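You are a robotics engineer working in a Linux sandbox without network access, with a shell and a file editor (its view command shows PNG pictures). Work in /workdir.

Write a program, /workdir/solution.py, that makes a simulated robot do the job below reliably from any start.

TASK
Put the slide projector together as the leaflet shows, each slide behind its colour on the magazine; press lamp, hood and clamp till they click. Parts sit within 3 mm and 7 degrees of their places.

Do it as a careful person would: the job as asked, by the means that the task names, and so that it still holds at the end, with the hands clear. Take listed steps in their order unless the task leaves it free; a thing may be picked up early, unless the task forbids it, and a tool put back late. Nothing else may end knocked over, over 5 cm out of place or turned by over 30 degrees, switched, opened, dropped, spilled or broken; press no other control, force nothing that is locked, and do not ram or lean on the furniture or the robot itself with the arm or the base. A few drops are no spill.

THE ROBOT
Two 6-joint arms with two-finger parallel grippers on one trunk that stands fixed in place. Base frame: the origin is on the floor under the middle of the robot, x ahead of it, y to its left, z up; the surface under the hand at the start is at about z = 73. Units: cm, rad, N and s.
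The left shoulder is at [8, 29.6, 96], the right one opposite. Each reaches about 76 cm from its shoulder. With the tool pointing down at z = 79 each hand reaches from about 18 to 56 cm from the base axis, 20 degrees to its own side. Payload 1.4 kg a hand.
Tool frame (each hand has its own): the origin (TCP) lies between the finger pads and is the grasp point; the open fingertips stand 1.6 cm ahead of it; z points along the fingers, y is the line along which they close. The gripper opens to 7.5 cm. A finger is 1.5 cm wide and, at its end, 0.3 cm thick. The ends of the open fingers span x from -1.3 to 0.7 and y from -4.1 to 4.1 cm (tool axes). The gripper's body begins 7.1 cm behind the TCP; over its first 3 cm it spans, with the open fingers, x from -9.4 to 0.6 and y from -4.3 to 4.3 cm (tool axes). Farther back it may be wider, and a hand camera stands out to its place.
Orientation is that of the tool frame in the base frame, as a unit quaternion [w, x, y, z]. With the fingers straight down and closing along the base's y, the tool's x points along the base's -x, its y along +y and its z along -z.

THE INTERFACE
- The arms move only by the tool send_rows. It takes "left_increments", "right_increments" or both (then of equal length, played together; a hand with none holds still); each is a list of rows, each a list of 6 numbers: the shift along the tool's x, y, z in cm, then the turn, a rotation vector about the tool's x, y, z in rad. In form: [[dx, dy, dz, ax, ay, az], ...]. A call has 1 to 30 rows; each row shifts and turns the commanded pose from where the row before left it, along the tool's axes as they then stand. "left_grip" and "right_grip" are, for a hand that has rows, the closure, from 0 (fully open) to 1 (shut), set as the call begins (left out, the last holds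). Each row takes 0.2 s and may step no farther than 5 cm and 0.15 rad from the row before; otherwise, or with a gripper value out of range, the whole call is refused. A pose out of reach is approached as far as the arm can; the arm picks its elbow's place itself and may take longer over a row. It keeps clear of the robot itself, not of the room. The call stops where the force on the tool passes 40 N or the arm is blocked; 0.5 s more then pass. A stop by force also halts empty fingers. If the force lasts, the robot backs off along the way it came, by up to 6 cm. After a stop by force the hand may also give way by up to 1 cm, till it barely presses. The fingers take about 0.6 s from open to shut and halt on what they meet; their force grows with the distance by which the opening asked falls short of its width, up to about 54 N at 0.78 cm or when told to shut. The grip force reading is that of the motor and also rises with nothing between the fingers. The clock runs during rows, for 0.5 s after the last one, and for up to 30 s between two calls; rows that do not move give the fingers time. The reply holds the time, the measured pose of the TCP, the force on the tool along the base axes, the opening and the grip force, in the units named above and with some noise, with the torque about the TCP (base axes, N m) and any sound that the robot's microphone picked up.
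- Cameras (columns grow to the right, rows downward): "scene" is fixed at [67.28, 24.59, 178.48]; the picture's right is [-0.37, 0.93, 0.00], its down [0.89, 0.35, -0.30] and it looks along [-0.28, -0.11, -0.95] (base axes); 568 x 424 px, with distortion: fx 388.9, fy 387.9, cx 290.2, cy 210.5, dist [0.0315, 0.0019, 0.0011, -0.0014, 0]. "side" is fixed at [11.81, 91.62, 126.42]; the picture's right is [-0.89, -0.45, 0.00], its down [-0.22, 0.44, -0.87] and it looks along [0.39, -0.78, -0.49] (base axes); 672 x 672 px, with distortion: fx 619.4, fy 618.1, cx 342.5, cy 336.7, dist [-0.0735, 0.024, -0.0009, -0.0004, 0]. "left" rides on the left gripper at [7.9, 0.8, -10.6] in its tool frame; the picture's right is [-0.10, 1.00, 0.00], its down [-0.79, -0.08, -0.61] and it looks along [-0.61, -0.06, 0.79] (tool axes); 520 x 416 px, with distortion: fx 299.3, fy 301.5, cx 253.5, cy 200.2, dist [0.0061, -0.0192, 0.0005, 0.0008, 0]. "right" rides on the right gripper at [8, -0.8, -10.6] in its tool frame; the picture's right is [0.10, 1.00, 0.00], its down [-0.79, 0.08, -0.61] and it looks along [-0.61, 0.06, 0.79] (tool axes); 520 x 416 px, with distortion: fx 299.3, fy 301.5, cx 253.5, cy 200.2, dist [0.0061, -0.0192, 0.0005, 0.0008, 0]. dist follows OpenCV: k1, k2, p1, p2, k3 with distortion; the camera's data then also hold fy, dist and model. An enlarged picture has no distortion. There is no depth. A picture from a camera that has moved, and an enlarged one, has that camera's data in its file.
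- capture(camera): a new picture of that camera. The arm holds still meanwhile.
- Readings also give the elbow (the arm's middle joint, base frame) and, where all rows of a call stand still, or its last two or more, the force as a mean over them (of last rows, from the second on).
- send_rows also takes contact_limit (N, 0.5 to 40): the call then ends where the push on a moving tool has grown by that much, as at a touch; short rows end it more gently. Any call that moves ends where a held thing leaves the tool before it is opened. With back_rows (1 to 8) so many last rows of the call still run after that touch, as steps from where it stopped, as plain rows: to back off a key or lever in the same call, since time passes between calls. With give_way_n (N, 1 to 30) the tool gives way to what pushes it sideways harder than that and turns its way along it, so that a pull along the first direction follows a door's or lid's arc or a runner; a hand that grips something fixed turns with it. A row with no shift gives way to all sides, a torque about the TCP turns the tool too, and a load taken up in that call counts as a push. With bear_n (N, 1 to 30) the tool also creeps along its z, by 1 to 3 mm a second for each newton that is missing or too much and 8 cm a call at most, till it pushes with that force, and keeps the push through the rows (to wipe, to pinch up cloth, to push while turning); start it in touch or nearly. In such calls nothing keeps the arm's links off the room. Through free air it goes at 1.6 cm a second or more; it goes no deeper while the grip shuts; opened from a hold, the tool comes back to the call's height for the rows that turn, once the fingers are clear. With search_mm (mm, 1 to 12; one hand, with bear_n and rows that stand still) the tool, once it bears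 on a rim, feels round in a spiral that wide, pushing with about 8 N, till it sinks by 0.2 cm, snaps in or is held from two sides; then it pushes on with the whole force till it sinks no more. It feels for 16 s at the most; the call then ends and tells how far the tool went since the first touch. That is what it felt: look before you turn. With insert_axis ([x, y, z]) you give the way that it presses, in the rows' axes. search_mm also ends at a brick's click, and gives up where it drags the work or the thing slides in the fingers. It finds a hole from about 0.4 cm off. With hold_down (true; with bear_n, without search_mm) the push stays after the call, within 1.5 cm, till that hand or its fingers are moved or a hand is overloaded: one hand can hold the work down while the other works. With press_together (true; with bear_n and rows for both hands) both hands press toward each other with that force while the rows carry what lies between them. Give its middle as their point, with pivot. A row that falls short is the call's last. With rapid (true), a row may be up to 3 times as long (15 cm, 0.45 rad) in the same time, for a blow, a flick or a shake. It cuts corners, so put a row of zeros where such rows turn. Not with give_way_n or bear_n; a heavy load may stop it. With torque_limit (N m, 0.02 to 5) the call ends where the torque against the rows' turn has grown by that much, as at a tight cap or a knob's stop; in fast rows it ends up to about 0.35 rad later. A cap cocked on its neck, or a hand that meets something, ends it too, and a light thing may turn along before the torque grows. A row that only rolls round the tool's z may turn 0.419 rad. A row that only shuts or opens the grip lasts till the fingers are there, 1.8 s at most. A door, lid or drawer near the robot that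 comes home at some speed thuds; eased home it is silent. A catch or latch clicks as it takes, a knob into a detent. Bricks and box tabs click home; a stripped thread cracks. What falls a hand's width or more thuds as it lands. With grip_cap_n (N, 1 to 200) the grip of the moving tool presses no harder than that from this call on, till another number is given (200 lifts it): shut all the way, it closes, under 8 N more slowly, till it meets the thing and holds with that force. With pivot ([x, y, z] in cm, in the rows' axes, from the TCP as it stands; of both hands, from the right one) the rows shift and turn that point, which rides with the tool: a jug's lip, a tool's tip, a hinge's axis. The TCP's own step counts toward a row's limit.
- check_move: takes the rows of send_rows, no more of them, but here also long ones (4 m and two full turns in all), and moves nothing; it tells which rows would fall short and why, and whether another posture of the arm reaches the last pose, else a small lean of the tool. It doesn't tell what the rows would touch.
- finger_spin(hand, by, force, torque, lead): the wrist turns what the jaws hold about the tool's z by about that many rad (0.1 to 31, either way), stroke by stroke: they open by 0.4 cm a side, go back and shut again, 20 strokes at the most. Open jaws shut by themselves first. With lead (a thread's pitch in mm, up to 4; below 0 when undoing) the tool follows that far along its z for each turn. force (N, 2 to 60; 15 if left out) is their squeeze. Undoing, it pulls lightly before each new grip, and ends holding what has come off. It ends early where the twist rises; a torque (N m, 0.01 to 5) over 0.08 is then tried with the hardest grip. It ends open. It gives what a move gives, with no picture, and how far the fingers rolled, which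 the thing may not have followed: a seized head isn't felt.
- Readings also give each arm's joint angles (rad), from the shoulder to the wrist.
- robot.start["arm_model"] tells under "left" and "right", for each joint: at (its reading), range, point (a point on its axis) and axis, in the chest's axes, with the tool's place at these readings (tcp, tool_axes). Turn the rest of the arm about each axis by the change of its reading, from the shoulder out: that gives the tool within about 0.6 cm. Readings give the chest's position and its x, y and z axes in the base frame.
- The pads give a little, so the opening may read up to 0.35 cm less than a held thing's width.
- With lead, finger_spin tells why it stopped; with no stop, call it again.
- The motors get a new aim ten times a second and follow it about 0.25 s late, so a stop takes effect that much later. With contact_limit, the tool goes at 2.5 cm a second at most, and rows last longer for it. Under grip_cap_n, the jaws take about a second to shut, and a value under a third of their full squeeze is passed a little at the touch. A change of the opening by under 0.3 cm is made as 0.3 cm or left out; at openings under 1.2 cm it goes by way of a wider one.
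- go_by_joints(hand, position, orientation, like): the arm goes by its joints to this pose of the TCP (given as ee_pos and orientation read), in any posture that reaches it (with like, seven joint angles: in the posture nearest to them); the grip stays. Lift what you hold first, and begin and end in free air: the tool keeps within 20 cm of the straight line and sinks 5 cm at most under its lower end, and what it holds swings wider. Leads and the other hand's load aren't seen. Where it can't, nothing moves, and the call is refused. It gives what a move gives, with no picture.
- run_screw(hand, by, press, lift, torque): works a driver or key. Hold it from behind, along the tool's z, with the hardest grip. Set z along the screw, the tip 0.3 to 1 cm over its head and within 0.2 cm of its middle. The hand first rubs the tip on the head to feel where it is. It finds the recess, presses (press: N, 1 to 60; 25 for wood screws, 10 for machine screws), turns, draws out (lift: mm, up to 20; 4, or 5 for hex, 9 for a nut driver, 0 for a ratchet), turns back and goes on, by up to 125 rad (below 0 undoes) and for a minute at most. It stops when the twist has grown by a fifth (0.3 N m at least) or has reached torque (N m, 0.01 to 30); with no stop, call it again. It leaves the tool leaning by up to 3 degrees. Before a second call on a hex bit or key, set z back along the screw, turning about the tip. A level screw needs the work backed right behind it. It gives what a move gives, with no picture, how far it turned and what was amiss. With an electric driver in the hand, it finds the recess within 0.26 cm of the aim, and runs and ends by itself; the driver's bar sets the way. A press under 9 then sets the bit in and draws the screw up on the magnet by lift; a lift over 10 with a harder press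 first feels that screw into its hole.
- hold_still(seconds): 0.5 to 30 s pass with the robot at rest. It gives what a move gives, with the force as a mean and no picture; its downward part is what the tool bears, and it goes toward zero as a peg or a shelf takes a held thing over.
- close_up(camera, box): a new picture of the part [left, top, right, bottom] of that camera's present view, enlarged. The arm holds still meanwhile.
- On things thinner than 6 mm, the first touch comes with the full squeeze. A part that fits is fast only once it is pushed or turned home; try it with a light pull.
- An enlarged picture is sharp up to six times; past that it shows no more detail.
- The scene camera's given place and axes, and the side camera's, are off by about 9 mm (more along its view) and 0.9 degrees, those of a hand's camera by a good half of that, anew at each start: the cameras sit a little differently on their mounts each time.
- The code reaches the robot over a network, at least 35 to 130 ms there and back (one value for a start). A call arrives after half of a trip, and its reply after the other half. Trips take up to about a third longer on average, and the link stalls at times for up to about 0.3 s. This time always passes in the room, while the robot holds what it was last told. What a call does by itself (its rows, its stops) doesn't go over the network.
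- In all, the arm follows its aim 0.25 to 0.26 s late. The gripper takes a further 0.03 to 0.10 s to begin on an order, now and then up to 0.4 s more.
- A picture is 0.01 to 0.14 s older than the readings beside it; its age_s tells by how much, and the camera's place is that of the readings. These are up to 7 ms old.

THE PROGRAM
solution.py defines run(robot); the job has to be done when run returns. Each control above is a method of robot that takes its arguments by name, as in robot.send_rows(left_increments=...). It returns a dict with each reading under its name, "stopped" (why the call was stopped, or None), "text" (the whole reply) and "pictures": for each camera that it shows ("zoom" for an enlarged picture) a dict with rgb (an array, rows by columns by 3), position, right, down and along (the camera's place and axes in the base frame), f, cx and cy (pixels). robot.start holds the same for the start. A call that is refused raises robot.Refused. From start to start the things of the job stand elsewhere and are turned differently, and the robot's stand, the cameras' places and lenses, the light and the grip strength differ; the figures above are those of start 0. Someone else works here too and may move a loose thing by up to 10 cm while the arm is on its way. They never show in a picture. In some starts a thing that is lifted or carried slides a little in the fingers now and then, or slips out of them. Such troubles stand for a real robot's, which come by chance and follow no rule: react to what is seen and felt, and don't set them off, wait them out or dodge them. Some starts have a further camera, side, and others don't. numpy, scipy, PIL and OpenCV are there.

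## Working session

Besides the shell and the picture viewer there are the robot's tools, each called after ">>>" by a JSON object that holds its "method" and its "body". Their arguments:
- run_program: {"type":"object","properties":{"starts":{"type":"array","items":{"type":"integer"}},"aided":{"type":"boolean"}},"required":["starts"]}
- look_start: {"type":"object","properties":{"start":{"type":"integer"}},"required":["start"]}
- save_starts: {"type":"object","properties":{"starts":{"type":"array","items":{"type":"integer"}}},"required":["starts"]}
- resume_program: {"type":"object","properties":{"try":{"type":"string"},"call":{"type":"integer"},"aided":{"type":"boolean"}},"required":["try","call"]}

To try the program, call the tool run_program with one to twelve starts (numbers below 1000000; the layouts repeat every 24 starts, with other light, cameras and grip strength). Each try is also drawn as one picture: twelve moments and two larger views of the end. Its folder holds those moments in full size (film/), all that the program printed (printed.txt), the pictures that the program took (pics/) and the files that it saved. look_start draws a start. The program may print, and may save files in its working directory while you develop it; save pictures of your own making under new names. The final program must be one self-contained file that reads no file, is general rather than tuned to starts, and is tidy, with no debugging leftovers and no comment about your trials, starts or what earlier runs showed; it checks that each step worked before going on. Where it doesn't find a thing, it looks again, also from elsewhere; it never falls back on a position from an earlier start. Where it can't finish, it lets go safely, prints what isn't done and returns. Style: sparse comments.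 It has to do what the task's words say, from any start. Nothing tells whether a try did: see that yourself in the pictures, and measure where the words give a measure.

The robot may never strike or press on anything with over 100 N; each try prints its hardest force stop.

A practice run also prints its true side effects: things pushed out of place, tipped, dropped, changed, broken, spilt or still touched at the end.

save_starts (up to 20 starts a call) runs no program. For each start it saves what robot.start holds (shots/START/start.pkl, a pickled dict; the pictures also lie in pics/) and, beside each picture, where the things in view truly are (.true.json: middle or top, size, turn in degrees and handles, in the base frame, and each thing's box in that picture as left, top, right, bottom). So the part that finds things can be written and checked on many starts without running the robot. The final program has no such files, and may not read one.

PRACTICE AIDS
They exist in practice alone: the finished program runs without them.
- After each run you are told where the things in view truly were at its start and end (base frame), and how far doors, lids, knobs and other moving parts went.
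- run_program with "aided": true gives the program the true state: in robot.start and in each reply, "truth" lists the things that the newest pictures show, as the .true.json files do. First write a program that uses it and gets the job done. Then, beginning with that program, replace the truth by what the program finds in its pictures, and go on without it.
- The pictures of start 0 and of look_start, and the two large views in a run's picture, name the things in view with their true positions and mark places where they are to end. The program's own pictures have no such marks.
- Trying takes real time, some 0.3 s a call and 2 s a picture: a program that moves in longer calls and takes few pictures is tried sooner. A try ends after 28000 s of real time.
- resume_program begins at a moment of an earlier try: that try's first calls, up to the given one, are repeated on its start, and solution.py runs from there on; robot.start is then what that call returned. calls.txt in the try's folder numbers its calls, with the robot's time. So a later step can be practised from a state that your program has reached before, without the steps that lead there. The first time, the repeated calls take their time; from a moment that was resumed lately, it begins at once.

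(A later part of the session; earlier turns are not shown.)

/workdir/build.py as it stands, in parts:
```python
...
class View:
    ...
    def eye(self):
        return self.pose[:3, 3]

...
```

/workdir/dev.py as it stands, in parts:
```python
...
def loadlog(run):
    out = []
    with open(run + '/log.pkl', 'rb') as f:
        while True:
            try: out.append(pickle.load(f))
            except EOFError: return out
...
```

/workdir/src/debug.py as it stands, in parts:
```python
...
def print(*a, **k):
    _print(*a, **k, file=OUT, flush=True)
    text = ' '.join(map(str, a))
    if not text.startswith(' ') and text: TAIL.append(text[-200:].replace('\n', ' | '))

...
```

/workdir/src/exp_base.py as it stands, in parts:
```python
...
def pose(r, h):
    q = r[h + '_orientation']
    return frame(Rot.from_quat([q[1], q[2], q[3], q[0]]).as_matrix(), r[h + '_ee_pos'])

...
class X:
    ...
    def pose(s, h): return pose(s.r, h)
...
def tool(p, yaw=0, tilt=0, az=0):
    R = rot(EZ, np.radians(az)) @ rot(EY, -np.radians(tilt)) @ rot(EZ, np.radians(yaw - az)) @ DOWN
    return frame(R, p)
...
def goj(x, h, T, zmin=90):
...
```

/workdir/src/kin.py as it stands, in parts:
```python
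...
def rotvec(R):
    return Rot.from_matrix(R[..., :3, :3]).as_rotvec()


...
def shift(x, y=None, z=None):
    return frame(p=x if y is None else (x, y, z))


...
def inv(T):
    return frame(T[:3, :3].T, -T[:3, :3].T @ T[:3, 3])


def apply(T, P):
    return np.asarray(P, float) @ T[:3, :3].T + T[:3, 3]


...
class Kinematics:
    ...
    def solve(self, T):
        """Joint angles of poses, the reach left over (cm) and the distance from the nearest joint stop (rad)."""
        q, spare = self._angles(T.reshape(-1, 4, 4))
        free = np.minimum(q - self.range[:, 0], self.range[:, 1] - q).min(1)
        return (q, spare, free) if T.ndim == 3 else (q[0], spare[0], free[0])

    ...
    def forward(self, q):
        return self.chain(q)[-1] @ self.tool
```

View /workdir/start0/pics/000_scene.png

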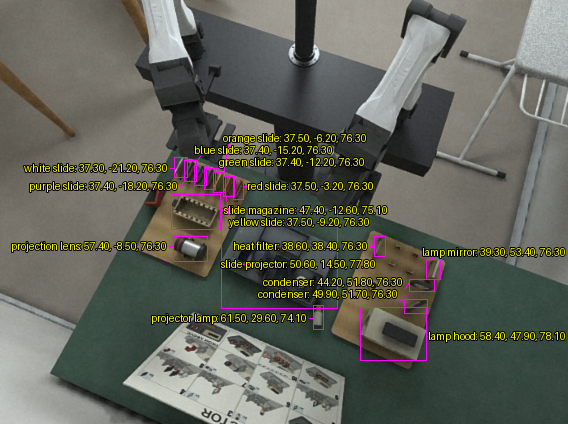

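```bash
cd /workdir && cat e5.py t9.py t10.py t11.py; ls runs; ls runs/013* runs/014*; cat runs/013*/trace.txt | cut -c1-200 | sed -n 1,140p
```

```text
def run(robot):
    x = X(robot); h='left'
    def ramp(d, n):
        R = x.pose(h)[:3,:3]
        x.rows(h, [[*(np.array(d)/n @ R), 0,0,0]]*n)
    goj(x, 'right', tool([13,-56,102],-75))
    for T in (tool([48,7,92],-20,22,-28), tool([40,22,92],0)):
        goj(x, h, T)
        x.robot.hold_still(seconds=1.5)
        for e in np.eye(3):
            for s,k in ((1,8),(-1,14),(1,6)):
                for i in range(k): ramp(e*s*.1, 2)
            for s in (1,-1,1,-1): ramp(e*s*.6,1)
            for s in (1,-1,1,-1): ramp(e*s*.6,8)
            x.robot.hold_still(seconds=1.5)
from dev import *
L=loadlog(sys.argv[1]); r0=L[0][2]; h=sys.argv[2]
K=Kinematics(r0['arm_model'][h],np.array(r0['chest position']))
def tp(r): q=r[h+'_orientation']; return frame(Rot.from_quat([q[1],q[2],q[3],q[0]]).as_matrix(),r[h+'_ee_pos'])
C=tp(r0); qp=K.solve(C)[0]; mp=qp
for i,(n,a,r) in enumerate(L):
    if n!='send_rows' or h+'_increments' not in a: continue
    for row in a[h+'_increments']: C=C@frame(rot(row[3:]),row[:3])
    q=K.solve(C)[0]; m=np.array(r[h+'_joint angles'])[[0,1,3,4,5,6]]; M=tp(r)
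    f=lambda v:' '.join(f'{x:5.0f}' for x in v*1000)
    print(f'{i:3d} n={len(a[h+"_increments"]):2d} dcmd',f(q-qp),'| dmeas',f(m-mp),'| lag',f(q-m),'| pos',(C[:3,3]-M[:3,3]).round(2),r['stopped'] or '')
    qp,mp=q,m
from dev import *
def series(run,h='left'):
    L=loadlog(run); r0=L[0][2]
    K=Kinematics(r0['arm_model'][h],np.array(r0['chest position']))
    def tp(r): q=r[h+'_orientation']; return frame(Rot.from_quat([q[1],q[2],q[3],q[0]]).as_matrix(),r[h+'_ee_pos'])
    C=tp(r0); out=[]
    for i,(n,a,r) in enumerate(L):
        if n not in('send_rows','hold_still') or 'right_increments' in a: continue
        for row in a.get(h+'_increments',[]): C=C@frame(rot(row[3:]),row[:3])
        out.append((C,tp(r),K.solve(C)[0],K.solve(tp(r))[0],np.array(r[h+'_joint angles'])[[0,1,3,4,5,6]],len(a.get(h+'_increments',[]))))
    return out
def plot(curves,W=1400,H=150,scale=100):
    im=np.full((H,W,3),255,np.uint8); n=len(curves[0])
    for g in np.arange(-2,2.1,.5): cv2.line(im,(0,int(H/2-g*scale)),(W,int(H/2-g*scale)),(220,220,220))
    for c,col in zip(curves,[(0,0,255),(255,0,0),(0,160,0)]):
        P=np.column_stack([np.arange(n)*W/n+3,H/2-np.array(c)*scale]).astype(np.int32); cv2.polylines(im,[P],False,col,1,cv2.LINE_AA)
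        for p in P: cv2.circle(im,tuple(p.tolist()),2,col,-1)
    return cv2.copyMakeBorder(im,1,1,0,0,0)
if __name__=='__main__':
    S=series(sys.argv[1]); k=int(sys.argv[2]); S=S[1:113] if k==0 else S[114:]
    ims=[plot([[s[0][j,3]-S[0][0][j,3] for s in S],[s[1][j,3]-S[0][0][j,3] for s in S]],H=190,scale=90) for j in range(3)]
    ims+=[plot([[(s[2][j]-S[0][2][j])*20 for s in S],[(s[4][j]-S[0][2][j])*20 for s in S]],H=130,scale=60) for j in range(5)]
    cv2.imwrite('v/a.png',np.vstack(ims))
from t10 import *
S=series(sys.argv[1]); a,b=int(sys.argv[2]),int(sys.argv[3])
f=lambda v:' '.join(f'{x:6.1f}' for x in v*1000)
for s in S[a:b]: print(s[5],f(s[2]-S[a][2]),'|',f(s[3]-S[a][2]),'|',' '.join(f'{x:4.0f}' for x in (s[4]-S[a][2])*1000),'|',(s[1][:3,3]-s[0][:3,3]).round(2))
003_start0
004_start0
005_start0
006_start0
007_start15
008_start2
009_start0
009_start1
009_start10
009_start11
009_start2
009_start3
009_start4
009_start5
009_start6
009_start7
009_start8
009_start9
010_start12
010_start13
010_start14
010_start15
010_start16
010_start17
010_start18
010_start19
010_start20
010_start21
010_start22
010_start23
011_start2
011_start8
012_start2
012_start8
013_start8
014_start15
014_start8
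runs/013_start8:
calls.txt
film
film.png
log.pkl
pics
printed.txt
solution.py
trace.txt
views.pkl

runs/014_start15:
calls.txt
film
film.png
log.pkl
pics
printed.txt
solution.py

runs/014_start8:
calls.txt
film
film.png
log.pkl
pics
printed.txt
solution.py
    #1 t=3.4 l n=14 [13.1, 55.89, 102.02] F[0.3, -1.7, -1.6] op=7.52/0.1 
    #2 t=7.2 r n=16 [13.03, -55.86, 101.93] F[1.1, -0.3, -0.4] op=7.52/0.0 
    #13 t=28.7 l n=23 [36.19, 4.03, 92.19] F[-0.2, 0.7, 0.2] op=7.52/0.0 
    @14 l   projector 0.54/900/c2 d=1.04,4.5;   slide tra 0.49/201/c11 d=0.86,1.7;   magazine 0.63/319/c9 d=1.14,0.4;   lens 0.69/96/c4 d=0.47,1.0;
    #15 t=31.6 l n=10 [43.93, 9.92, 91.9] F[-1.8, 0.1, 0.1] op=7.52/0.0 
    @16 l   projector 0.54/900/c2 d=0.47,0.6;   slide tra 0.61/239/c6 d=0.33,0.4;   magazine 0.60/174/c11 d=0.74,1.0;   lens 0.67/48/c0 d=0.03,0.4;   clamp 0.69/42/c0 d=0.27,0.8;
    #17 t=36.5 l n=20 [35.53, 18.53, 90.45] F[0.8, 0.8, -0.5] op=7.52/0.1 
    @18 l   optics tr 0.72/412/c3 d=0.70,0.4;   hood 0.71/275/c1 d=0.08,0.4;   condenser 0.74/112/c1 d=0.09,0.6;   condenser 0.69/93/c0 d=0.02,0.5;   lamp 0.59/73/c2 d=0.70,7.0;
    #19 t=41.0 l n=18 [13.78, 57.64, 101.79] F[-0.1, 0.2, -0.5] op=7.52/0.0 
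    #21 t=46.4 r n=21 [37.67, -9.48, 94.39] F[0.8, -0.5, 0.3] op=7.52/0.0 
    @22 r   projector 0.50/900/c0 d=1.10,1.3;   optics tr 0.47/132/c1 d=0.22,0.5;   slide tra 0.58/129/c8 d=0.40,0.5;   hood 0.72/75/c0 d=0.09,0.3;   lens!! 0.48/62/c2 d=0.00,0.0;
    #23 t=50.1 r n=13 [47.1, -17.78, 91.81] F[-4.0, -0.3, -1.0] op=7.52/0.1 
    @24 r   projector 0.54/900/c1 d=0.25,0.5;   optics tr 0.49/213/c3 d=0.26,0.4;   hood 0.64/143/c1 d=0.06,0.1;   condenser 0.56/48/c0 d=0.04,0.1;   condenser 0.66/38/c0 d=0.01,0.1;
    #25 t=55.6 r n=23 [38.18, -23.51, 90.67] F[0.2, 0.6, 0.3] op=7.52/0.1 
    @26 r   slide tra 0.63/571/c3 d=0.20,0.5;   magazine 0.60/734/c3 d=0.23,0.2;   lens 0.64/81/c0 d=0.01,0.1;   clamp 0.55/78/c2 d=0.09,1.0;
    #27 t=59.6 r n=16 [12.75, -54.75, 102.32] F[-0.8, 1.2, -1.5] op=7.52/0.0 
== lamp (call 27)
  approach
  plan lamp L g=138 w=2.2 cost=1.53 tilts 32>67  1.3s
    #28 t=67.0 l n=27 [35.31, 11.59, 80.03] F[0.6, 0.0, 0.8] op=4.0/0.0 
    @29 l   optics tr 0.70/312/c2 d=0.61,0.6;   projector 0.63/56/c4 d=0.40,0.6;  *lamp 0.71/168/c1 d=0.24,1.7
  plan lamp L g=138 w=2.2 cost=1.11 tilts 31>67  1.2s
  pick
    #30 t=69.9 l n=4 [35.83, 12.22, 77.9] F[-1.1, 2.7, 0.3] op=3.12/0.1 
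    @31 l   optics tr 0.67/280/c2 d=0.19,0.3;   projector 0.61/60/c1 d=0.13,0.2;  *lamp 0.73/160/c0 d=0.02,0.7
    #32 t=70.9 l n=1 [36.2, 12.53, 77.47] F[-0.1, -0.3, 0.0] op=3.12/0.1 
    #33 t=71.6 l n=1 [36.16, 12.57, 77.2] F[-0.6, 0.6, 0.2] op=3.12/0.0 
    #34 t=72.6 l n=2 [36.1, 12.85, 75.99] F[-0.6, 0.3, 0.7] op=3.12/0.1 
    #35 t=73.3 l n=1 [36.42, 13.13, 75.23] F[0.5, 0.5, 1.0] op=3.12/0.1 
    #36 t=74.1 l n=1 [36.26, 13.16, 75.32] F[2.4, -0.4, 0.2] op=3.12/0.1 
    #37 t=74.9 l n=1 [36.3, 13.16, 75.22] F[-0.5, 0.7, 0.5] op=3.12/0.0 
    #38 t=76.2 l n=2 [36.36, 13.17, 75.26] F[1.0, -1.0, 0.3] op=2.08/31.3 
    #39 t=77.4 l n=3 [36.28, 13.16, 77.22] F[1.0, -0.6, -0.3] op=2.08/31.4 
    #40 t=78.1 l n=1 [36.27, 13.17, 77.21] F[0.2, -0.2, -0.8] op=2.08/31.1 
  set_in
    #41 t=82.6 l n=19 [51.95, 4.91, 84.64] F[-2.4, 0.3, 0.0] op=2.08/31.1 
  post_witness
    #42 t=87.0 r n=19 [27.64, -12.87, 103.38] F[-0.3, -0.2, 0.4] op=7.52/0.1 
    @43 l   projector 0.63/678/c2 d=0.40,0.1;   slide tra 0.46/165/c1 d=0.12,0.2;   lens 0.76/107/c1 d=0.12,0.2;  *lamp 0.69/124/c0 d=0.14,1.0
    @44 r   projector 0.55/900/c0 d=0.37,0.4;   optics tr 0.55/138/c0 d=0.02,0.0;   hood 0.74/97/c1 d=0.05,0.4;  *lamp 0.66/113/c7 d=0.30,2.2
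    #45 t=89.1 l n=4 [52.15, 4.69, 82.23] F[-0.5, 0.9, 0.4] op=2.08/31.5 
    #46 t=90.0 l n=2 [51.79, 4.69, 81.18] F[0.0, -1.0, 0.2] op=2.08/31.0 
    #47 t=90.9 l n=1 [51.97, 4.81, 81.24] F[-2.2, 0.8, 0.9] op=2.08/30.5 
    @48 l   projector 0.66/521/c1 d=0.08,0.1;   lens 0.73/55/c0 d=0.05,0.2;  *lamp 0.67/122/c2 d=0.04,0.3
    @49 r   projector 0.54/811/c0 d=0.03,0.1;   optics tr 0.48/93/c0 d=0.01,0.0;  *lamp 0.63/119/c1 d=0.06,0.3
    #50 t=92.2 l n=1 [51.98, 4.57, 81.11] F[-3.2, -0.4, 0.1] op=2.08/31.0 
    #51 t=92.9 l n=1 [51.95, 4.68, 81.07] F[0.2, -0.1, 0.4] op=2.08/30.8 
    #52 t=93.9 l n=2 [51.94, 4.71, 80.61] F[1.3, 0.2, -0.5] op=2.08/31.2 
    #53 t=94.8 l n=2 [51.84, 4.69, 80.21] F[-0.8, 0.2, 0.3] op=2.08/31.3 
    #54 t=95.8 l n=2 [51.93, 4.7, 79.57] F[-0.7, 0.0, 0.4] op=2.08/30.7 
  let_go
    #55 t=96.9 l n=2 [51.88, 4.75, 79.34] F[-0.2, 0.5, 0.7] op=2.8/0.0 
    #56 t=99.1 l n=8 [51.86, 7.51, 85.83] F[-0.5, 1.2, -0.6] op=2.8/0.0 
  press
    #57 t=102.6 l n=14 [51.91, 4.25, 86.07] F[2.2, -1.5, 0.4] op=3.12/0.1 
    @58 l   projector 0.54/900/c1 d=0.09,0.3;  *lamp 0.69/83/c2 d=0.29,3.5
    #59 t=104.6 l n=2 [51.71, 3.97, 84.54] F[3.2, -1.6, -0.4] op=0.0/40.9 
    #60 t=105.5 l n=1 [51.56, 3.81, 83.79] F[3.3, -2.7, 0.4] op=0.0/41.1 
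    #61 t=106.2 l n=1 [51.48, 3.88, 83.8] F[-0.3, 0.1, 0.1] op=0.0/41.3 
    #62 t=107.0 l n=1 [51.43, 3.91, 83.82] F[0.6, 0.2, -0.8] op=0.0/41.0 
    #63 t=108.2 l n=3 [51.61, 3.87, 83.81] F[-0.4, 0.6, 0.8] op=0.0/40.5 
    #64 t=109.3 l n=3 [52.06, 3.58, 83.71] F[1.0, -0.9, 1.7] op=0.0/40.6 
    #65 t=110.5 l n=3 [52.04, 3.49, 83.67] F[0.5, -0.2, 3.7] op=0.0/40.6 
    #66 t=111.6 l n=3 [52.06, 3.6, 83.55] F[-0.3, -1.2, 6.8] op=0.0/40.6 
    #67 t=112.8 l n=3 [52.02, 3.55, 83.52] F[-1.2, -0.4, 8.3] op=0.0/41.4 
    #68 t=113.9 l n=3 [51.98, 3.58, 83.48] F[-1.0, -0.3, 9.1] op=0.0/40.1 
    #69 t=115.1 l n=3 [51.96, 3.6, 83.45] F[-1.5, 0.0, 10.3] op=0.0/40.5 
    #70 t=116.2 l n=3 [51.92, 3.61, 83.4] F[-1.8, -0.6, 10.3] op=0.0/40.4 
    #71 t=117.4 l n=3 [51.89, 3.62, 83.34] F[-3.5, -0.4, 14.5] op=0.0/40.4 
    #72 t=118.5 l n=3 [51.87, 3.63, 83.3] F[-4.7, -0.5, 15.9] op=0.0/40.3 
    #73 t=120.3 l n=6 [50.32, 5.33, 86.06] F[-1.7, 1.1, -0.2] op=0.0/41.0 
    #74 t=121.5 l n=3 [51.61, 4.02, 86.02] F[-1.8, 1.8, -0.3] op=3.0/0.0 
    @75 l   projector 0.53/900/c0 d=0.03,0.0;  *lamp 0.71/74/c0 d=0.01,0.3
    @76 r   projector 0.55/835/c0 d=0.02,0.0;   optics tr 0.54/135/c0 d=0.01,0.0;  *lamp 0.67/91/c1 d=0.46,6.9
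lamp misfit (np.float64(0.17361391278486468), np.float64(0.021597897606512786)) [-7.97  3.88  3.23] 0
== mirror (call 76)
  approach
  plan mirror L g=414 w=0.6 cost=0.44 tilts 23>22  0.6s
    #77 t=127.6 l n=22 [32.67, 33.5, 83.26] F[0.4, 0.4, -0.4] op=4.0/0.0 
    @78 l   optics tr 0.62/479/c1 d=0.21,0.3;   condenser 0.63/227/c1 d=0.09,0.5;   condenser 0.70/144/c2 d=0.02,0.9;   hood 0.69/41/c1 d=0.10,0.2;  *mirror 0.67/103/c0 d=0.03,0.5
  plan mirror L g=414 w=0.6 cost=0.04 tilts 23>22  0.6s
  pick
    #79 t=129.7 l n=3 [33.05, 33.75, 80.85] F[1.1, 0.6, 0.2] op=1.52/0.1 
    @80 l   optics tr 0.60/502/c1 d=0.05,0.1;   condenser 0.62/234/c2 d=0.04,0.3;   condenser 0.68/169/c4 d=0.04,0.9;  *mirror 0.63/101/c0 d=0.01,0.1
    #81 t=130.7 l n=1 [33.26, 33.77, 80.18] F[1.5, 0.5, -0.3] op=1.52/0.0 
    #82 t=131.7 l n=2 [33.22, 33.84, 79.0] F[-0.7, -0.3, -0.2] op=1.52/0.0 
    #83 t=132.6 l n=2 [33.82, 33.78, 78.36] F[-0.9, 0.6, 0.1] op=1.52/0.0 
    #84 t=133.4 l n=1 [33.63, 33.74, 78.27] F[0.4, -0.5, 0.8] op=1.52/0.0 
    #85 t=135.3 l n=2 [33.67, 33.75, 78.27] F[0.1, -0.2, 0.9] op=0.52/32.7 
    #86 t=136.4 l n=3 [33.16, 33.76, 80.03] F[0.5, -1.2, -0.7] op=0.52/32.7 
    #87 t=137.4 l n=2 [33.18, 33.75, 81.57] F[-0.3, 0.2, -2.1] op=0.52/32.6 
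  set_in
    #88 t=141.0 l n=15 [51.66, 7.21, 86.69] F[-1.4, 0.7, -0.8] op=0.52/32.1 
  post_witness
    #89 t=143.0 r n=7 [33.64, -16.33, 104.29] F[-0.3, 0.1, -0.4] op=7.52/0.1 
    @90 l   projector 0.51/900/c0 d=0.13,0.2;  *mirror 0.68/112/c0 d=0.08,0.4
    @91 r   projector 0.52/754/c1 d=0.17,0.1;   hood 0.79/373/c1 d=0.05,0.1;   optics tr 0.48/150/c0 d=0.01,0.1;  *mirror 0.55/255/c2 d=0.06,0.5
    #92 t=144.8 l n=3 [51.51, 6.96, 84.89] F[2.5, -1.2, -0.5] op=0.52/32.5 
    #93 t=145.8 l n=2 [51.19, 6.98, 83.81] F[0.8, -0.6, -0.4] op=0.52/32.5 
    #94 t=146.5 l n=1 [51.19, 7.01, 83.65] F[1.0, 0.1, -0.6] op=0.52/32.7 
    @95 l   projector 0.55/900/c1 d=0.11,0.1;  *mirror 0.72/100/c1 d=0.01,0.2
    @96 r   projector 0.51/900/c0 d=0.03,0.0;   optics tr 0.49/108/c0 d=0.02,0.0;   hood 0.77/147/c1 d=0.02,0.1;  *mirror 0.51/218/c2 d=0.05,0.3
    #97 t=147.8 l n=1 [51.38, 7.06, 83.96] F[-1.3, 0.2, -0.4] op=0.52/32.5 
    #98 t=148.6 l n=1 [51.4, 7.06, 83.93] F[0.1, -0.8, -1.1] op=0.52/32.8 
    #99 t=149.5 l n=2 [51.56, 7.05, 83.33] F[-0.4, -0.4, 0.3] op=0.52/32.3 
    #100 t=150.7 l n=3 [51.51, 7.08, 83.24] F[-1.1, 0.6, 5.3] op=0.52/32.7 
    #101 t=151.6 l n=2 [51.26, 7.14, 83.34] F[-1.1, -0.4, -0.4] op=0.52/32.1 
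    #102 t=152.4 l n=1 [51.26, 7.12, 83.89] F[-2.4, 1.4, -1.0] op=0.52/32.8 
    #103 t=153.1 l n=1 [51.29, 6.99, 83.73] F[-1.7, 1.2, 0.0] op=0.52/32.9 
    @104 l   projector 0.55/900/c0 d=0.09,0.1;  *mirror 0.72/101/c1 d=0.01,0.1
    @105 r   projector 0.50/891/c0 d=0.02,0.0;   hood 0.77/163/c0 d=0.01,0.1;   optics tr 0.49/111/c0 d=0.01,0.0;  *mirror 0.50/219/c2 d=0.03,0.2
    #106 t=154.4 l n=1 [51.37, 7.1, 83.78] F[1.3, -0.3, -0.7] op=0.52/32.5 
    #107 t=155.2 l n=1 [51.35, 7.14, 83.76] F[-1.5, 0.8, -0.8] op=0.52/32.2 
    #108 t=156.2 l n=2 [51.49, 6.87, 83.64] F[1.0, -0.8, 0.1] op=0.52/32.5 
    #109 t=157.1 l n=2 [51.09, 7.12, 83.78] F[1.6, 0.2, -0.8] op=0.52/32.8 
    #110 t=157.9 l n=1 [51.43, 6.91, 84.39] F[1.3, -1.0, 0.7] op=0.52/32.8 
    #111 t=158.6 l n=1 [51.33, 6.93, 84.0] F[3.0, -1.2, 0.4] op=0.52/32.9 
    @112 l   projector 0.55/900/c0 d=0.08,0.1;  *mirror 0.69/103/c0 d=0.00,0.1
    @113 r   projector 0.50/900/c0 d=0.01,0.0;   hood 0.77/170/c0 d=0.01,0.0;   optics tr 0.50/114/c0 d=0.01,0.0;  *mirror 0.50/224/c2 d=0.03,0.1
    #114 t=159.9 l n=1 [51.38, 7.06, 83.91] F[1.0, -0.3, -0.2] op=0.52/33.0 
    #115 t=160.7 l n=1 [51.31, 6.97, 83.91] F[0.5, -0.8, 0.7] op=0.52/32.1 
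    #116 t=161.7 l n=2 [51.41, 6.94, 83.44] F[0.1, -0.1, 0.4] op=0.52/32.5 
    #117 t=162.7 l n=2 [51.14, 7.05, 83.73] F[4.1, -2.0, 0.0] op=0.52/32.5 
    #118 t=163.5 l n=1 [51.31, 7.13, 83.95] F[-0.1, 0.0, -0.7] op=0.52/32.3 
    #119 t=164.2 l n=1 [51.46, 7.1, 84.19] F[3.2, -0.7, -1.1] op=0.52/32.2 
    @120 l   projector 0.55/900/c0 d=0.06,0.0;  *mirror 0.68/105/c1 d=0.01,0.1
    @121 r   projector 0.50/900/c0 d=0.02,0.0;   hood 0.78/191/c0 d=0.00,0.0;   optics tr 0.50/117/c0 d=0.01,0.0;  *mirror 0.50/226/c1 d=0.02,0.1
    #122 t=165.5 l n=1 [51.51, 7.12, 84.14] F[0.1, -0.3, -1.0] op=0.52/32.7 
    #123 t=166.2 l n=1 [51.48, 7.11, 84.07] F[-1.1, 0.3, -0.4] op=0.52/32.5 
    #124 t=167.4 l n=3 [51.59, 7.11, 83.35] F[-0.8, 0.6, -0.3] op=0.52/32.5 
    #125 t=168.6 l n=3 [51.47, 7.09, 83.19] F[-1.0, -0.1, 6.6] op=0.52/32.8 
    #126 t=169.5 l n=2 [51.45, 7.04, 83.05] F[2.1, -1.1, -0.1] op=0.52/32.8 
    #127 t=170.5 l n=2 [51.29, 7.21, 83.77] F[1.5, -1.8, -0.5] op=0.52/32.4 
    #128 t=171.2 l n=1 [51.27, 7.22, 83.9] F[0.1, 0.4, -0.8] op=0.52/32.9 
    @129 l   projector 0.55/900/c0 d=0.06,0.1;  *mirror 0.74/102/c1 d=0.00,0.1
    @130 r   projector 0.50/898/c0 d=0.01,0.0;   optics tr 0.50/109/c0 d=0.01,0.0;   hood 0.77/166/c0 d=0.00,0.0;  *mirror 0.50/223/c1 d=0.03,0.1
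    #131 t=172.5 l n=1 [51.35, 7.28, 83.95] F[-0.7, 0.8, -1.3] op=0.52/32.8 
    #132 t=173.3 l n=1 [51.38, 7.29, 83.94] F[-0.5, 0.3, -0.8] op=0.52/32.1 
    #133 t=174.2 l n=2 [51.46, 7.16, 83.6] F[0.3, -0.3, 0.2] op=0.52/32.8 
Traceback (most recent call last):
```

```bash
cd /workdir && python t11.py runs/014_start8 1 60; python -c "
from dev import *
L=loadlog('runs/014_start8')
print(L[5][2]['text'])
print(L[5][2].keys())
"
```

```text
0    0.0    0.0    0.0    0.0    0.0    0.0 |   -0.6  -12.3   17.7   -4.3   -1.1   -3.4 |   -1  -11   17   -2   -2   -5 | [-0.25  0.16  0.05]
2   -1.0    4.0   -6.5    2.5   -0.4   -1.0 |   -0.0   -4.2    0.8    1.6   -2.3   -2.9 |    1   -5    3    1   -2   -3 | [-0.15 -0.    0.16]
2   -2.1    8.1  -13.1    5.1   -0.8   -1.9 |   -3.3    0.1   -2.6    0.7   -3.5   -6.0 |   -3    2   -4    3   -4   -5 | [-0.1   0.09  0.07]
2   -3.1   12.1  -19.8    7.6   -1.2   -2.9 |   -2.6   10.3  -16.9    4.8   -3.2   -5.3 |   -3   10  -18    6   -2   -5 | [-0.02 -0.04  0.01]
2   -4.1   16.2  -26.4   10.2   -1.5   -3.8 |   -2.9   13.6  -23.0    7.6   -3.4   -5.6 |   -3   15  -25   10   -2   -5 | [-0.05 -0.06  0.03]
2   -5.1   20.3  -33.2   12.9   -1.9   -4.7 |   -2.9   13.5  -23.7    8.4   -3.4   -5.6 |   -3   14  -25   10   -2   -5 | [-0.15 -0.06  0.05]
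2   -6.1   24.4  -39.9   15.5   -2.3   -5.7 |   -2.4   17.3  -30.6   11.5   -3.2   -5.1 |   -3   17  -30   12   -2   -5 | [-0.19 -0.12  0.07]
2   -7.1   28.6  -46.8   18.2   -2.7   -6.6 |   -4.7   19.9  -31.4   10.0   -3.6   -5.0 |   -5   21  -33   12   -4   -5 | [-0.2  -0.05 -0.02]
2   -8.1   32.8  -53.7   20.9   -3.0   -7.5 |   -4.7   24.0  -39.3   13.9   -3.6   -5.0 |   -5   24  -39   13   -4   -5 | [-0.22 -0.09  0.01]
2   -7.1   28.6  -46.8   18.2   -2.7   -6.6 |   -4.7   24.0  -39.3   13.9   -3.6   -5.0 |   -5   24  -39   13   -4   -5 | [-0.12 -0.09  0.01]
2   -6.1   24.4  -39.9   15.5   -2.3   -5.7 |   -4.9   22.6  -39.8   15.7   -3.7   -5.2 |   -5   24  -42   17   -4   -5 | [-0.04 -0.07  0.08]
2   -5.1   20.3  -33.1   12.8   -1.9   -4.7 |   -3.4   23.9  -42.5   19.6   -1.8   -4.0 |   -3   24  -40   19   -2   -5 | [ 0.01 -0.1   0.08]
2   -4.1   16.2  -26.4   10.2   -1.5   -3.8 |   -4.5   21.1  -30.3   12.0   -2.8   -5.0 |   -5   22  -33   15   -4   -5 | [ 0.03 -0.01 -0.12]
2   -3.1   12.1  -19.7    7.6   -1.2   -2.9 |   -1.8   15.3  -15.7    7.6   -1.2   -2.6 |   -3   15  -18   10   -2   -3 | [-0.13 -0.   -0.27]
2   -2.1    8.0  -13.0    5.0   -0.8   -1.9 |   -1.3   16.3  -15.6    8.4   -1.6   -2.0 |   -1   17  -16   10   -2   -3 | [-0.07 -0.02 -0.32]
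2   -1.1    4.0   -6.4    2.4   -0.4   -1.0 |   -0.0    9.6   -7.2    7.0   -1.0   -0.5 |   -1   10   -7    8   -2   -3 | [-0.13 -0.   -0.26]
2   -0.0   -0.0    0.2   -0.1   -0.0   -0.0 |   -0.6    8.1   -3.0    4.4   -1.2   -1.0 |   -1    9   -4    5   -4   -1 | [-0.05  0.04 -0.3 ]
2    1.0   -4.0    6.7   -2.7    0.4    0.9 |    1.0    7.3   -4.2    6.0   -1.1   -1.8 |    1    7   -2    5   -2   -1 | [ 0.01 -0.02 -0.24]
2    2.0   -8.0   13.2   -5.2    0.8    1.9 |    2.5   -1.3   10.3    0.2   -0.5   -0.4 |    2   -0   10    1   -2    1 | [-0.09  0.01 -0.25]
2    3.1  -12.0   19.6   -7.6    1.2    2.9 |    2.5   -1.4    8.9    1.7   -0.5   -0.4 |    2   -2   10    1   -2    1 | [ 0.01  0.01 -0.2 ]
2    4.1  -15.9   26.0  -10.1    1.5    3.8 |    5.9   -6.7   16.7    1.0    0.1    2.9 |    6   -9   21   -2   -2    2 | [-0.11 -0.06 -0.19]
2    5.2  -19.8   32.4  -12.5    1.9    4.8 |    5.5   -9.5   20.1   -1.5    0.9    4.4 |    6   -9   22   -2   -2    2 | [-0.01 -0.03 -0.15]
2    6.2  -23.7   38.7  -14.9    2.3    5.8 |    5.7  -15.5   27.8   -3.9   -0.9    4.8 |    6  -16   28   -4   -2    4 | [-0.03 -0.01 -0.1 ]
2    5.2  -19.8   32.4  -12.5    1.9    4.8 |    6.2  -15.5   27.4   -3.5   -0.7    5.3 |    6  -16   28   -2   -2    4 | [-0.14 -0.03 -0.09]
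2    4.1  -15.9   26.0  -10.1    1.5    3.8 |    6.3  -14.2   23.0   -2.2   -0.1    5.3 |    6  -14   24   -2   -2    4 | [-0.17 -0.06 -0.02]
2    3.1  -12.0   19.6   -7.7    1.2    2.9 |    5.1  -13.2   18.0   -2.0    0.7    3.9 |    4  -14   19   -2   -2    4 | [-0.13 -0.05  0.08]
2    2.0   -8.0   13.2   -5.2    0.8    1.9 |    4.8  -10.0   12.6   -2.2   -0.6    3.9 |    6   -9   14   -2   -2    4 | [-0.12 -0.12  0.1 ]
2    1.0   -4.0    6.7   -2.7    0.4    0.9 |    3.3   -7.5    8.3   -1.0   -3.1    2.9 |    4   -7    8   -2   -2    4 | [-0.14 -0.12  0.11]
2   -0.0   -0.0    0.2   -0.2   -0.0   -0.0 |    3.3   -7.5    7.9   -0.7   -3.1    2.9 |    4   -7    8   -2   -2    4 | [-0.24 -0.12  0.12]
1   -6.1   24.4  -39.8   15.4   -2.3   -5.7 |   -1.7   15.1  -27.9   11.2   -2.1   -0.3 |   -1   15  -28   12   -2   -1 | [-0.25 -0.13  0.09]
1   -0.0   -0.0    0.2   -0.2   -0.0   -0.0 |    1.6    4.5    0.4    6.4   -1.4   -0.7 |    2    5    1    6   -2    1 | [-0.21 -0.   -0.25]
1   -6.2   24.4  -40.0   15.6   -2.3   -5.7 |   -2.1   14.2  -35.6   17.6   -2.1   -3.1 |   -1   14  -33   17   -2   -1 | [-0.2  -0.12  0.33]
1   -0.1   -0.1   -0.0    0.1   -0.0   -0.1 |    2.3    7.6    0.1    6.1    0.5    1.5 |    2    9    1    5   -2    1 | [-0.21 -0.01 -0.38]
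8   -6.2   24.4  -40.3   15.9   -2.3   -5.7 |   -2.7   20.2  -37.5   15.7   -2.4   -1.2 |   -3   21  -39   17   -2   -1 | [-0.13 -0.14  0.11]
8   -0.1   -0.1   -0.3    0.4   -0.0   -0.1 |   -0.7    8.9   -4.3    2.7   -0.7   -1.5 |   -1   10   -6    6   -2   -1 | [ 0.02  0.02 -0.3 ]
8   -6.2   24.4  -40.4   16.1   -2.3   -5.7 |   -4.3   21.8  -40.8   19.3   -3.6   -2.6 |   -3   21  -37   17   -2   -3 | [-0.11 -0.08  0.11]
8   -0.1   -0.1   -0.3    0.5   -0.0   -0.1 |    1.7    8.6   -0.9    2.3    1.5    0.8 |    1   10   -2    3   -2   -1 | [-0.09 -0.03 -0.39]
0   -0.1   -0.1   -0.3    0.5   -0.0   -0.1 |    0.7    7.7    0.4    1.0   -0.8   -0.1 |    1    9   -2    3   -2   -1 | [-0.08 -0.02 -0.38]
2   -2.0   -2.3    3.1   -0.9   -0.8   -1.9 |   -0.6    8.6   -5.4    5.9   -1.3   -1.3 |   -1    7   -2    3   -2   -1 | [-0.03 -0.08 -0.27]
2   -4.0   -4.4    6.6   -2.2   -1.5   -3.7 |   -3.6    6.9   -2.2    4.4   -2.4   -4.1 |   -3    7   -2    5   -2   -3 | [ 0.   -0.04 -0.28]
2   -5.9   -6.5   10.0   -3.5   -2.2   -5.5 |   -2.4   -1.1    6.0    2.3   -1.4   -3.2 |   -3   -0    7    3   -2   -1 | [-0.13 -0.12 -0.15]
2   -7.9   -8.6   13.4   -4.8   -2.9   -7.3 |   -4.0    1.4    3.1    4.9   -2.1   -2.2 |   -3   -0    7    1   -2   -3 | [-0.1  -0.17 -0.19]
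2   -9.8  -10.7   16.8   -6.1   -3.7   -9.1 |   -4.0    1.4    3.1    4.9   -2.1   -2.2 |   -3   -0    7    1   -2   -3 | [-0.1  -0.27 -0.19]
2  -11.8  -12.7   20.1   -7.4   -4.4  -10.9 |   -6.6   -9.4   21.5   -4.0   -0.6   -5.1 |   -6   -7   19   -2   -2   -5 | [-0.21 -0.13 -0.21]
2  -13.7  -14.7   23.4   -8.6   -5.1  -12.7 |  -11.7  -11.2   25.6   -5.6   -0.6  -10.2 |  -12  -11   26   -6   -2  -10 | [-0.14  0.03 -0.24]
2  -15.7  -16.8   26.7   -9.9   -5.9  -14.5 |  -12.0  -11.9   28.6   -8.0   -0.7  -10.5 |  -12  -11   29   -8   -2  -10 | [-0.15 -0.05 -0.29]
2  -13.7  -14.7   23.4   -8.6   -5.1  -12.7 |  -12.0  -11.8   29.3   -8.8   -0.7  -10.5 |  -12  -11   29   -9   -2  -10 | [-0.15  0.05 -0.31]
2  -11.8  -12.7   20.1   -7.4   -4.4  -10.9 |   -9.6  -12.2   31.6  -10.6    0.2   -8.2 |  -10  -12   31  -11   -2  -10 | [-0.21  0.06 -0.35]
2   -9.8  -10.7   16.7   -6.1   -3.7   -9.1 |   -9.8  -12.3   29.8   -9.7   -2.2  -10.3 |  -10  -11   29   -8   -2  -10 | [-0.2   0.13 -0.3 ]
2   -7.9   -8.6   13.4   -4.8   -2.9   -7.3 |   -7.9  -10.7   15.0   -2.7   -1.6   -8.6 |   -8  -11   15   -2   -2   -8 | [-0.06  0.06  0.04]
2   -5.9   -6.5   10.0   -3.5   -2.2   -5.5 |   -5.8   -8.3   12.7   -2.8   -0.8   -6.6 |   -6   -9   14   -4   -2   -6 | [-0.06  0.05 -0.  ]
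2   -4.0   -4.4    6.6   -2.2   -1.5   -3.7 |   -4.3   -8.6   13.8   -4.2   -2.2   -4.9 |   -5   -7   14   -4   -2   -5 | [-0.1   0.06 -0.01]
2   -2.0   -2.3    3.1   -0.9   -0.8   -1.9 |   -2.0   -2.3    2.7   -1.3   -0.7   -2.9 |   -1   -2    3   -2   -2   -3 | [ 0.02 -0.01  0.02]
2   -0.1   -0.1   -0.3    0.5   -0.0   -0.1 |   -1.1   -3.0    1.5    0.7   -0.4   -2.0 |   -1   -2    1    1   -2   -3 | [-0.01  0.06  0.08]
2    1.8    2.0   -3.8    1.8    0.7    1.7 |    0.6    0.2   -4.4    2.4   -2.0   -2.3 |    1   -0   -4    3   -2   -1 | [0.02 0.02 0.1 ]
2    3.8    4.2   -7.3    3.2    1.4    3.5 |    2.4    3.7  -11.6    6.1   -1.3   -0.7 |    2    5  -12    6   -2    1 | [0.05 0.01 0.14]
2    5.7    6.3  -10.9    4.5    2.1    5.3 |    2.4    3.7  -11.6    6.1   -1.3   -0.7 |    2    5  -12    6   -2    1 | [0.05 0.11 0.14]
2    7.6    8.5  -14.5    5.9    2.8    7.0 |    5.9    4.8  -13.3    8.6   -0.6    2.7 |    6    5  -12    6    0    4 | [-0.05  0.07  0.13]
2    9.5   10.8  -18.1    7.3    3.6    8.8 |    8.6    8.9  -20.0   11.2    0.4    5.2 |    9    9  -18   10    2    8 | [-0.03  0.02  0.13]
clock: 11.1
left_ee_pos: [48.12, 7.08, 92.07]
left_orientation: [0.182, 0.172, 0.966, -0.06]
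left_wrist_force: [-3.0, 1.9, -0.8]
left_moment: [0.02, -0.05, 0.01]
left_opening: 7.52
left_grasp_force: 0.1
left_joint angles: [0.485, 0.641, 0.0, 1.218, 0.899, 1.567, 0.134]
left_elbow: [21.71, 21.71, 117.2]
right_ee_pos: [13.15, -55.85, 101.98]
right_orientation: [0.0, 0.609, 0.793, -0.001]
right_wrist_force: [0.5, 0.1, 0.4]
right_moment: [-0.01, -0.04, -0.03]
right_opening: 7.52
right_grasp_force: 0.0
right_joint angles: [-1.3, 0.162, 0.0, 1.492, 1.485, 1.573, 0.009]
right_elbow: [7.71, -35.99, 122.1]
left joints allow a turn about the tool's z of: [2.269, -1.92]
chest position: [0.0, 0.0, 96.0]
chest axes: [[1.0, 0.0, 0.0], [0.0, 1.0, 0.0], [0.0, 0.0, 1.0]]
dict_keys(['stopped', 'text', 'clock', 'left_ee_pos', 'left_orientation', 'left_wrist_force', 'left_moment', 'left_opening', 'left_grasp_force', 'left_joint angles', 'left_elbow', 'right_ee_pos', 'right_orientation', 'right_wrist_force', 'right_moment', 'right_opening', 'right_grasp_force', 'right_joint angles', 'right_elbow', "left joints allow a turn about the tool's z of", 'chest position', 'chest axes', 'pictures'])
```

```bash
cd /workdir && cat src/exp_base.py; sed -n 1,12p runs/014_start8/calls.txt | cut -c1-250; grep -n "def goj" -A8 runs/014_start8/solution.py
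```

```text
import pickle, time

class Logged:
    def __init__(self, robot):
        self.robot, self.start, self.Refused, self.log = robot, robot.start, robot.Refused, []
        self.add('start', {}, robot.start)
    def add(self, name, args, r):
        d = {k: v for k, v in r.items() if k != 'pictures'}
        d['pictures'] = {c: {k: v for k, v in p.items() if k != 'rgb'} for c, p in r.get('pictures', {}).items()}
        self.log.append((name, args, d))
        with open('log.pkl', 'ab') as f:
            pickle.dump(self.log[-1], f)
    def __getattr__(self, name):
        def call(**k):
            r = getattr(self.robot, name)(**k)
            self.add(name, k, r)
            return r
        return call

DOWN = np.diag([-1., 1, -1])
def pose(r, h):
    q = r[h + '_orientation']
    return frame(Rot.from_quat([q[1], q[2], q[3], q[0]]).as_matrix(), r[h + '_ee_pos'])

def rows_to(A, B, step=4.0, ang=0.14):
    rv = rotvec(A[:3, :3].T @ B[:3, :3]); d = B[:3, 3] - A[:3, 3]
    n = int(max(1, np.ceil(np.linalg.norm(d) / step), np.ceil(np.linalg.norm(rv) / ang)))
    return [list((A[:3, :3] @ rot(rv, i / n)).T @ d / n) + list(rv / n) for i in range(n)]

class X:
    def __init__(s, robot):
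        s.robot = Logged(robot); s.r = robot.start
        s.K = {h: Kinematics(s.r['arm_model'][h], np.array(s.r['chest position'])) for h in ('left', 'right')}
    def pose(s, h): return pose(s.r, h)
    def rows(s, h, rows, grip=None, **k):
        if grip is not None: k[h + '_grip'] = grip
        s.r = s.robot.send_rows(**{h + '_increments': rows}, **k)
        return s.r
    def go(s, h, T, step=4.0, ang=.14, **k):
        rows = rows_to(s.pose(h), T, step, ang)
        for i in range(0, len(rows), 30): s.rows(h, rows[i:i + 30], **k)
        return s.r
    def show(s, h, tag=''):
        r = s.r
        print(tag, r['clock'], r[h + '_ee_pos'], np.round(np.degrees(rotvec(s.pose(h)[:3, :3] @ DOWN.T)), 1), 'F', r[h + '_wrist_force'], 'op', r[h + '_opening'], r[h + '_grasp_force'], r['stopped'])
    def cap(s, c):
        return s.robot.capture(camera=c)['pictures'][c]
    def zoom(s, cam, pic, P, w):
        d = np.array(P) - pic['position']; z = d @ pic['along']
        u = np.array([pic['cx'] + pic['f'] * (d @ pic['right']) / z, pic['cy'] + pic['f'] * (d @ pic['down']) / z])
        H, W = pic['rgb'].shape[:2]; h = w * H / W
        x0 = int(np.clip(u[0] - w / 2, 0, W - w)); y0 = int(np.clip(u[1] - h / 2, 0, H - h))
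        return s.robot.close_up(camera=cam, box=[x0, y0, int(x0 + w), int(y0 + h)])
def tool(p, yaw=0, tilt=0, az=0):
    R = rot(EZ, np.radians(az)) @ rot(EY, -np.radians(tilt)) @ rot(EZ, np.radians(yaw - az)) @ DOWN
    return frame(R, p)
CAM = {'left': np.array([7.9, .8, -10.6]), 'right': np.array([8, -.8, -10.6])}
def view(h, P, dist, yaw=0, tilt=0, az=0):
    T = tool([0, 0, 0], yaw, tilt, az)
    T[:3, 3] = np.array(P) - T[:3, :3] @ (CAM[h] + dist * np.array([-.33, 0, .944]))
    return T
def ok(x, h, T):
    q, spare, free = x.K[h].solve(T)
    return spare > .4 and free > .05
def goj(x, h, T, zmin=90):
    K = x.K[h]; A = x.pose(h)
    q0, q1 = K.solve(A)[0], K.solve(T)[0]
    n = int(max(np.abs(q1 - q0).max() / .1, np.linalg.norm(T[:3, 3] - A[:3, 3]) / 3, 1)) + 1
    rows = []
    for i in range(1, n + 1):
        B = K.forward(q0 + (q1 - q0) * i / n) if i < n else T
        rows += rows_to(A, B); A = B
    for i in range(0, len(rows), 30): x.rows(h, rows[i:i + 30])
1 3.8 s send_rows
2 7.2 s send_rows
3 9.2 s hold_still
4 10.1 s send_rows
5 11.1 s send_rows
6 12.1 s send_rows
7 13.0 s send_rows
8 13.9 s send_rows
9 14.9 s send_rows
10 15.8 s send_rows
11 16.8 s send_rows
12 17.7 s send_rows
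182:def goj(x, h, T, zmin=90):
183-    K = x.K[h]; A = x.pose(h)
184-    q0, q1 = K.solve(A)[0], K.solve(T)[0]
185-    n = int(max(np.abs(q1 - q0).max() / .1, np.linalg.norm(T[:3, 3] - A[:3, 3]) / 3, 1)) + 1
186-    rows = []
187-    for i in range(1, n + 1):
188-        B = K.forward(q0 + (q1 - q0) * i / n) if i < n else T
189-        rows += rows_to(A, B); A = B
190-    for i in range(0, len(rows), 30): x.rows(h, rows[i:i + 30])
```

```bash
cd /workdir && cat > e6.py <<'EOF'

def run(robot):
    x = X(robot); out=[]
    rng=np.random.default_rng(0)
    B=np.array([3.5,6,8,4,2.5,2.5])*1e-3
    for h,s in (('left',1),('right',-1)):
        K=x.K[h]
        goj(x,'right' if s>0 else 'left', tool([13,-56*s,102],-75*s))
        for T0 in (tool([52,7*s,88],-20*s,25,-28*s), tool([38,20*s,88],30*s)):
            q=Rot.from_matrix(T0[:3,:3]).as_quat()
            x.r=x.robot.go_by_joints(hand=h,position=list(T0[:3,3]),orientation=[q[3],*q[:3]])
            print(x.r['text'][:900] if s>0 else '', x.pose(h)[:3,3]-T0[:3,3])
            st={'C':T0}
            def cmd(qs,tag,target):
                rows=[]
                for q in qs:
                    P=K.forward(q); D=inv(st['C'])@P; st['C']=P
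                    rows.append([*D[:3,3].tolist(),*rotvec(D).tolist()])
                x.rows(h,rows)
                m=K.solve(x.pose(h))[0]
                out.append((h,tag,qs[-1],m,target,x.pose(h),K.forward(target)))
                return m
            qc=lambda:K.solve(st['C'])[0]
            for i in range(8):
                for way in 'ABC':
                    up=K.solve(shift(rng.uniform(-1,1,3)*[.4,.4,.3]+[0,0,1.6])@T0)[0]
                    m=cmd(list(np.linspace(qc(),up,3)[1:]),'up',up)
                    t=K.solve(shift(rng.uniform(-1,1,3)*[.3,.3,.3])@T0)[0]
                    if way=='A':
                        cmd(list(np.linspace(qc(),t,5)[1:]),'A',t)
                    if way=='C':
                        qs=list(np.linspace(qc(),t,4)[1:])
                        for k,a in enumerate((1.9,1.65,1.45,1.25,1.05,.85,.6)): qs+=[t+(-1)**k*a*B*[1,1,-1,1,1,1]]*2
                        cmd(qs+[t],'C',t)
                    if way=='B':
                        goal=t+np.clip((t-m)/B*2,-1,1)*B
                        m=cmd(list(np.linspace(qc(),goal,5)[1:]),'B',t)
                        tip=lambda q:apply(K.forward(q),[0,0,4])[:2]
                        for n in range(2):
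                            J=np.array([(tip(m+1e-3*np.eye(6)[j])-tip(m))/1e-3 for j in (3,4)]).T
                            d=np.zeros(6); d[3:5]=np.linalg.solve(J,tip(t)-tip(m))
                            goal=m+d+np.clip(d/B*3,-1,1)*B
                            m=cmd(list(np.linspace(qc(),goal,3)[1:]),'D%d'%n,t)
                        d=np.zeros(6); d[1]=.012
                        cmd(list(np.linspace(m,m+d*1.5,4)[1:]),'E',m+d)
    pickle.dump(out,open('out.pkl','wb'))
EOF
cat src/kin.py src/exp_base.py e6.py > solution.py
```

```text
(no output)
```

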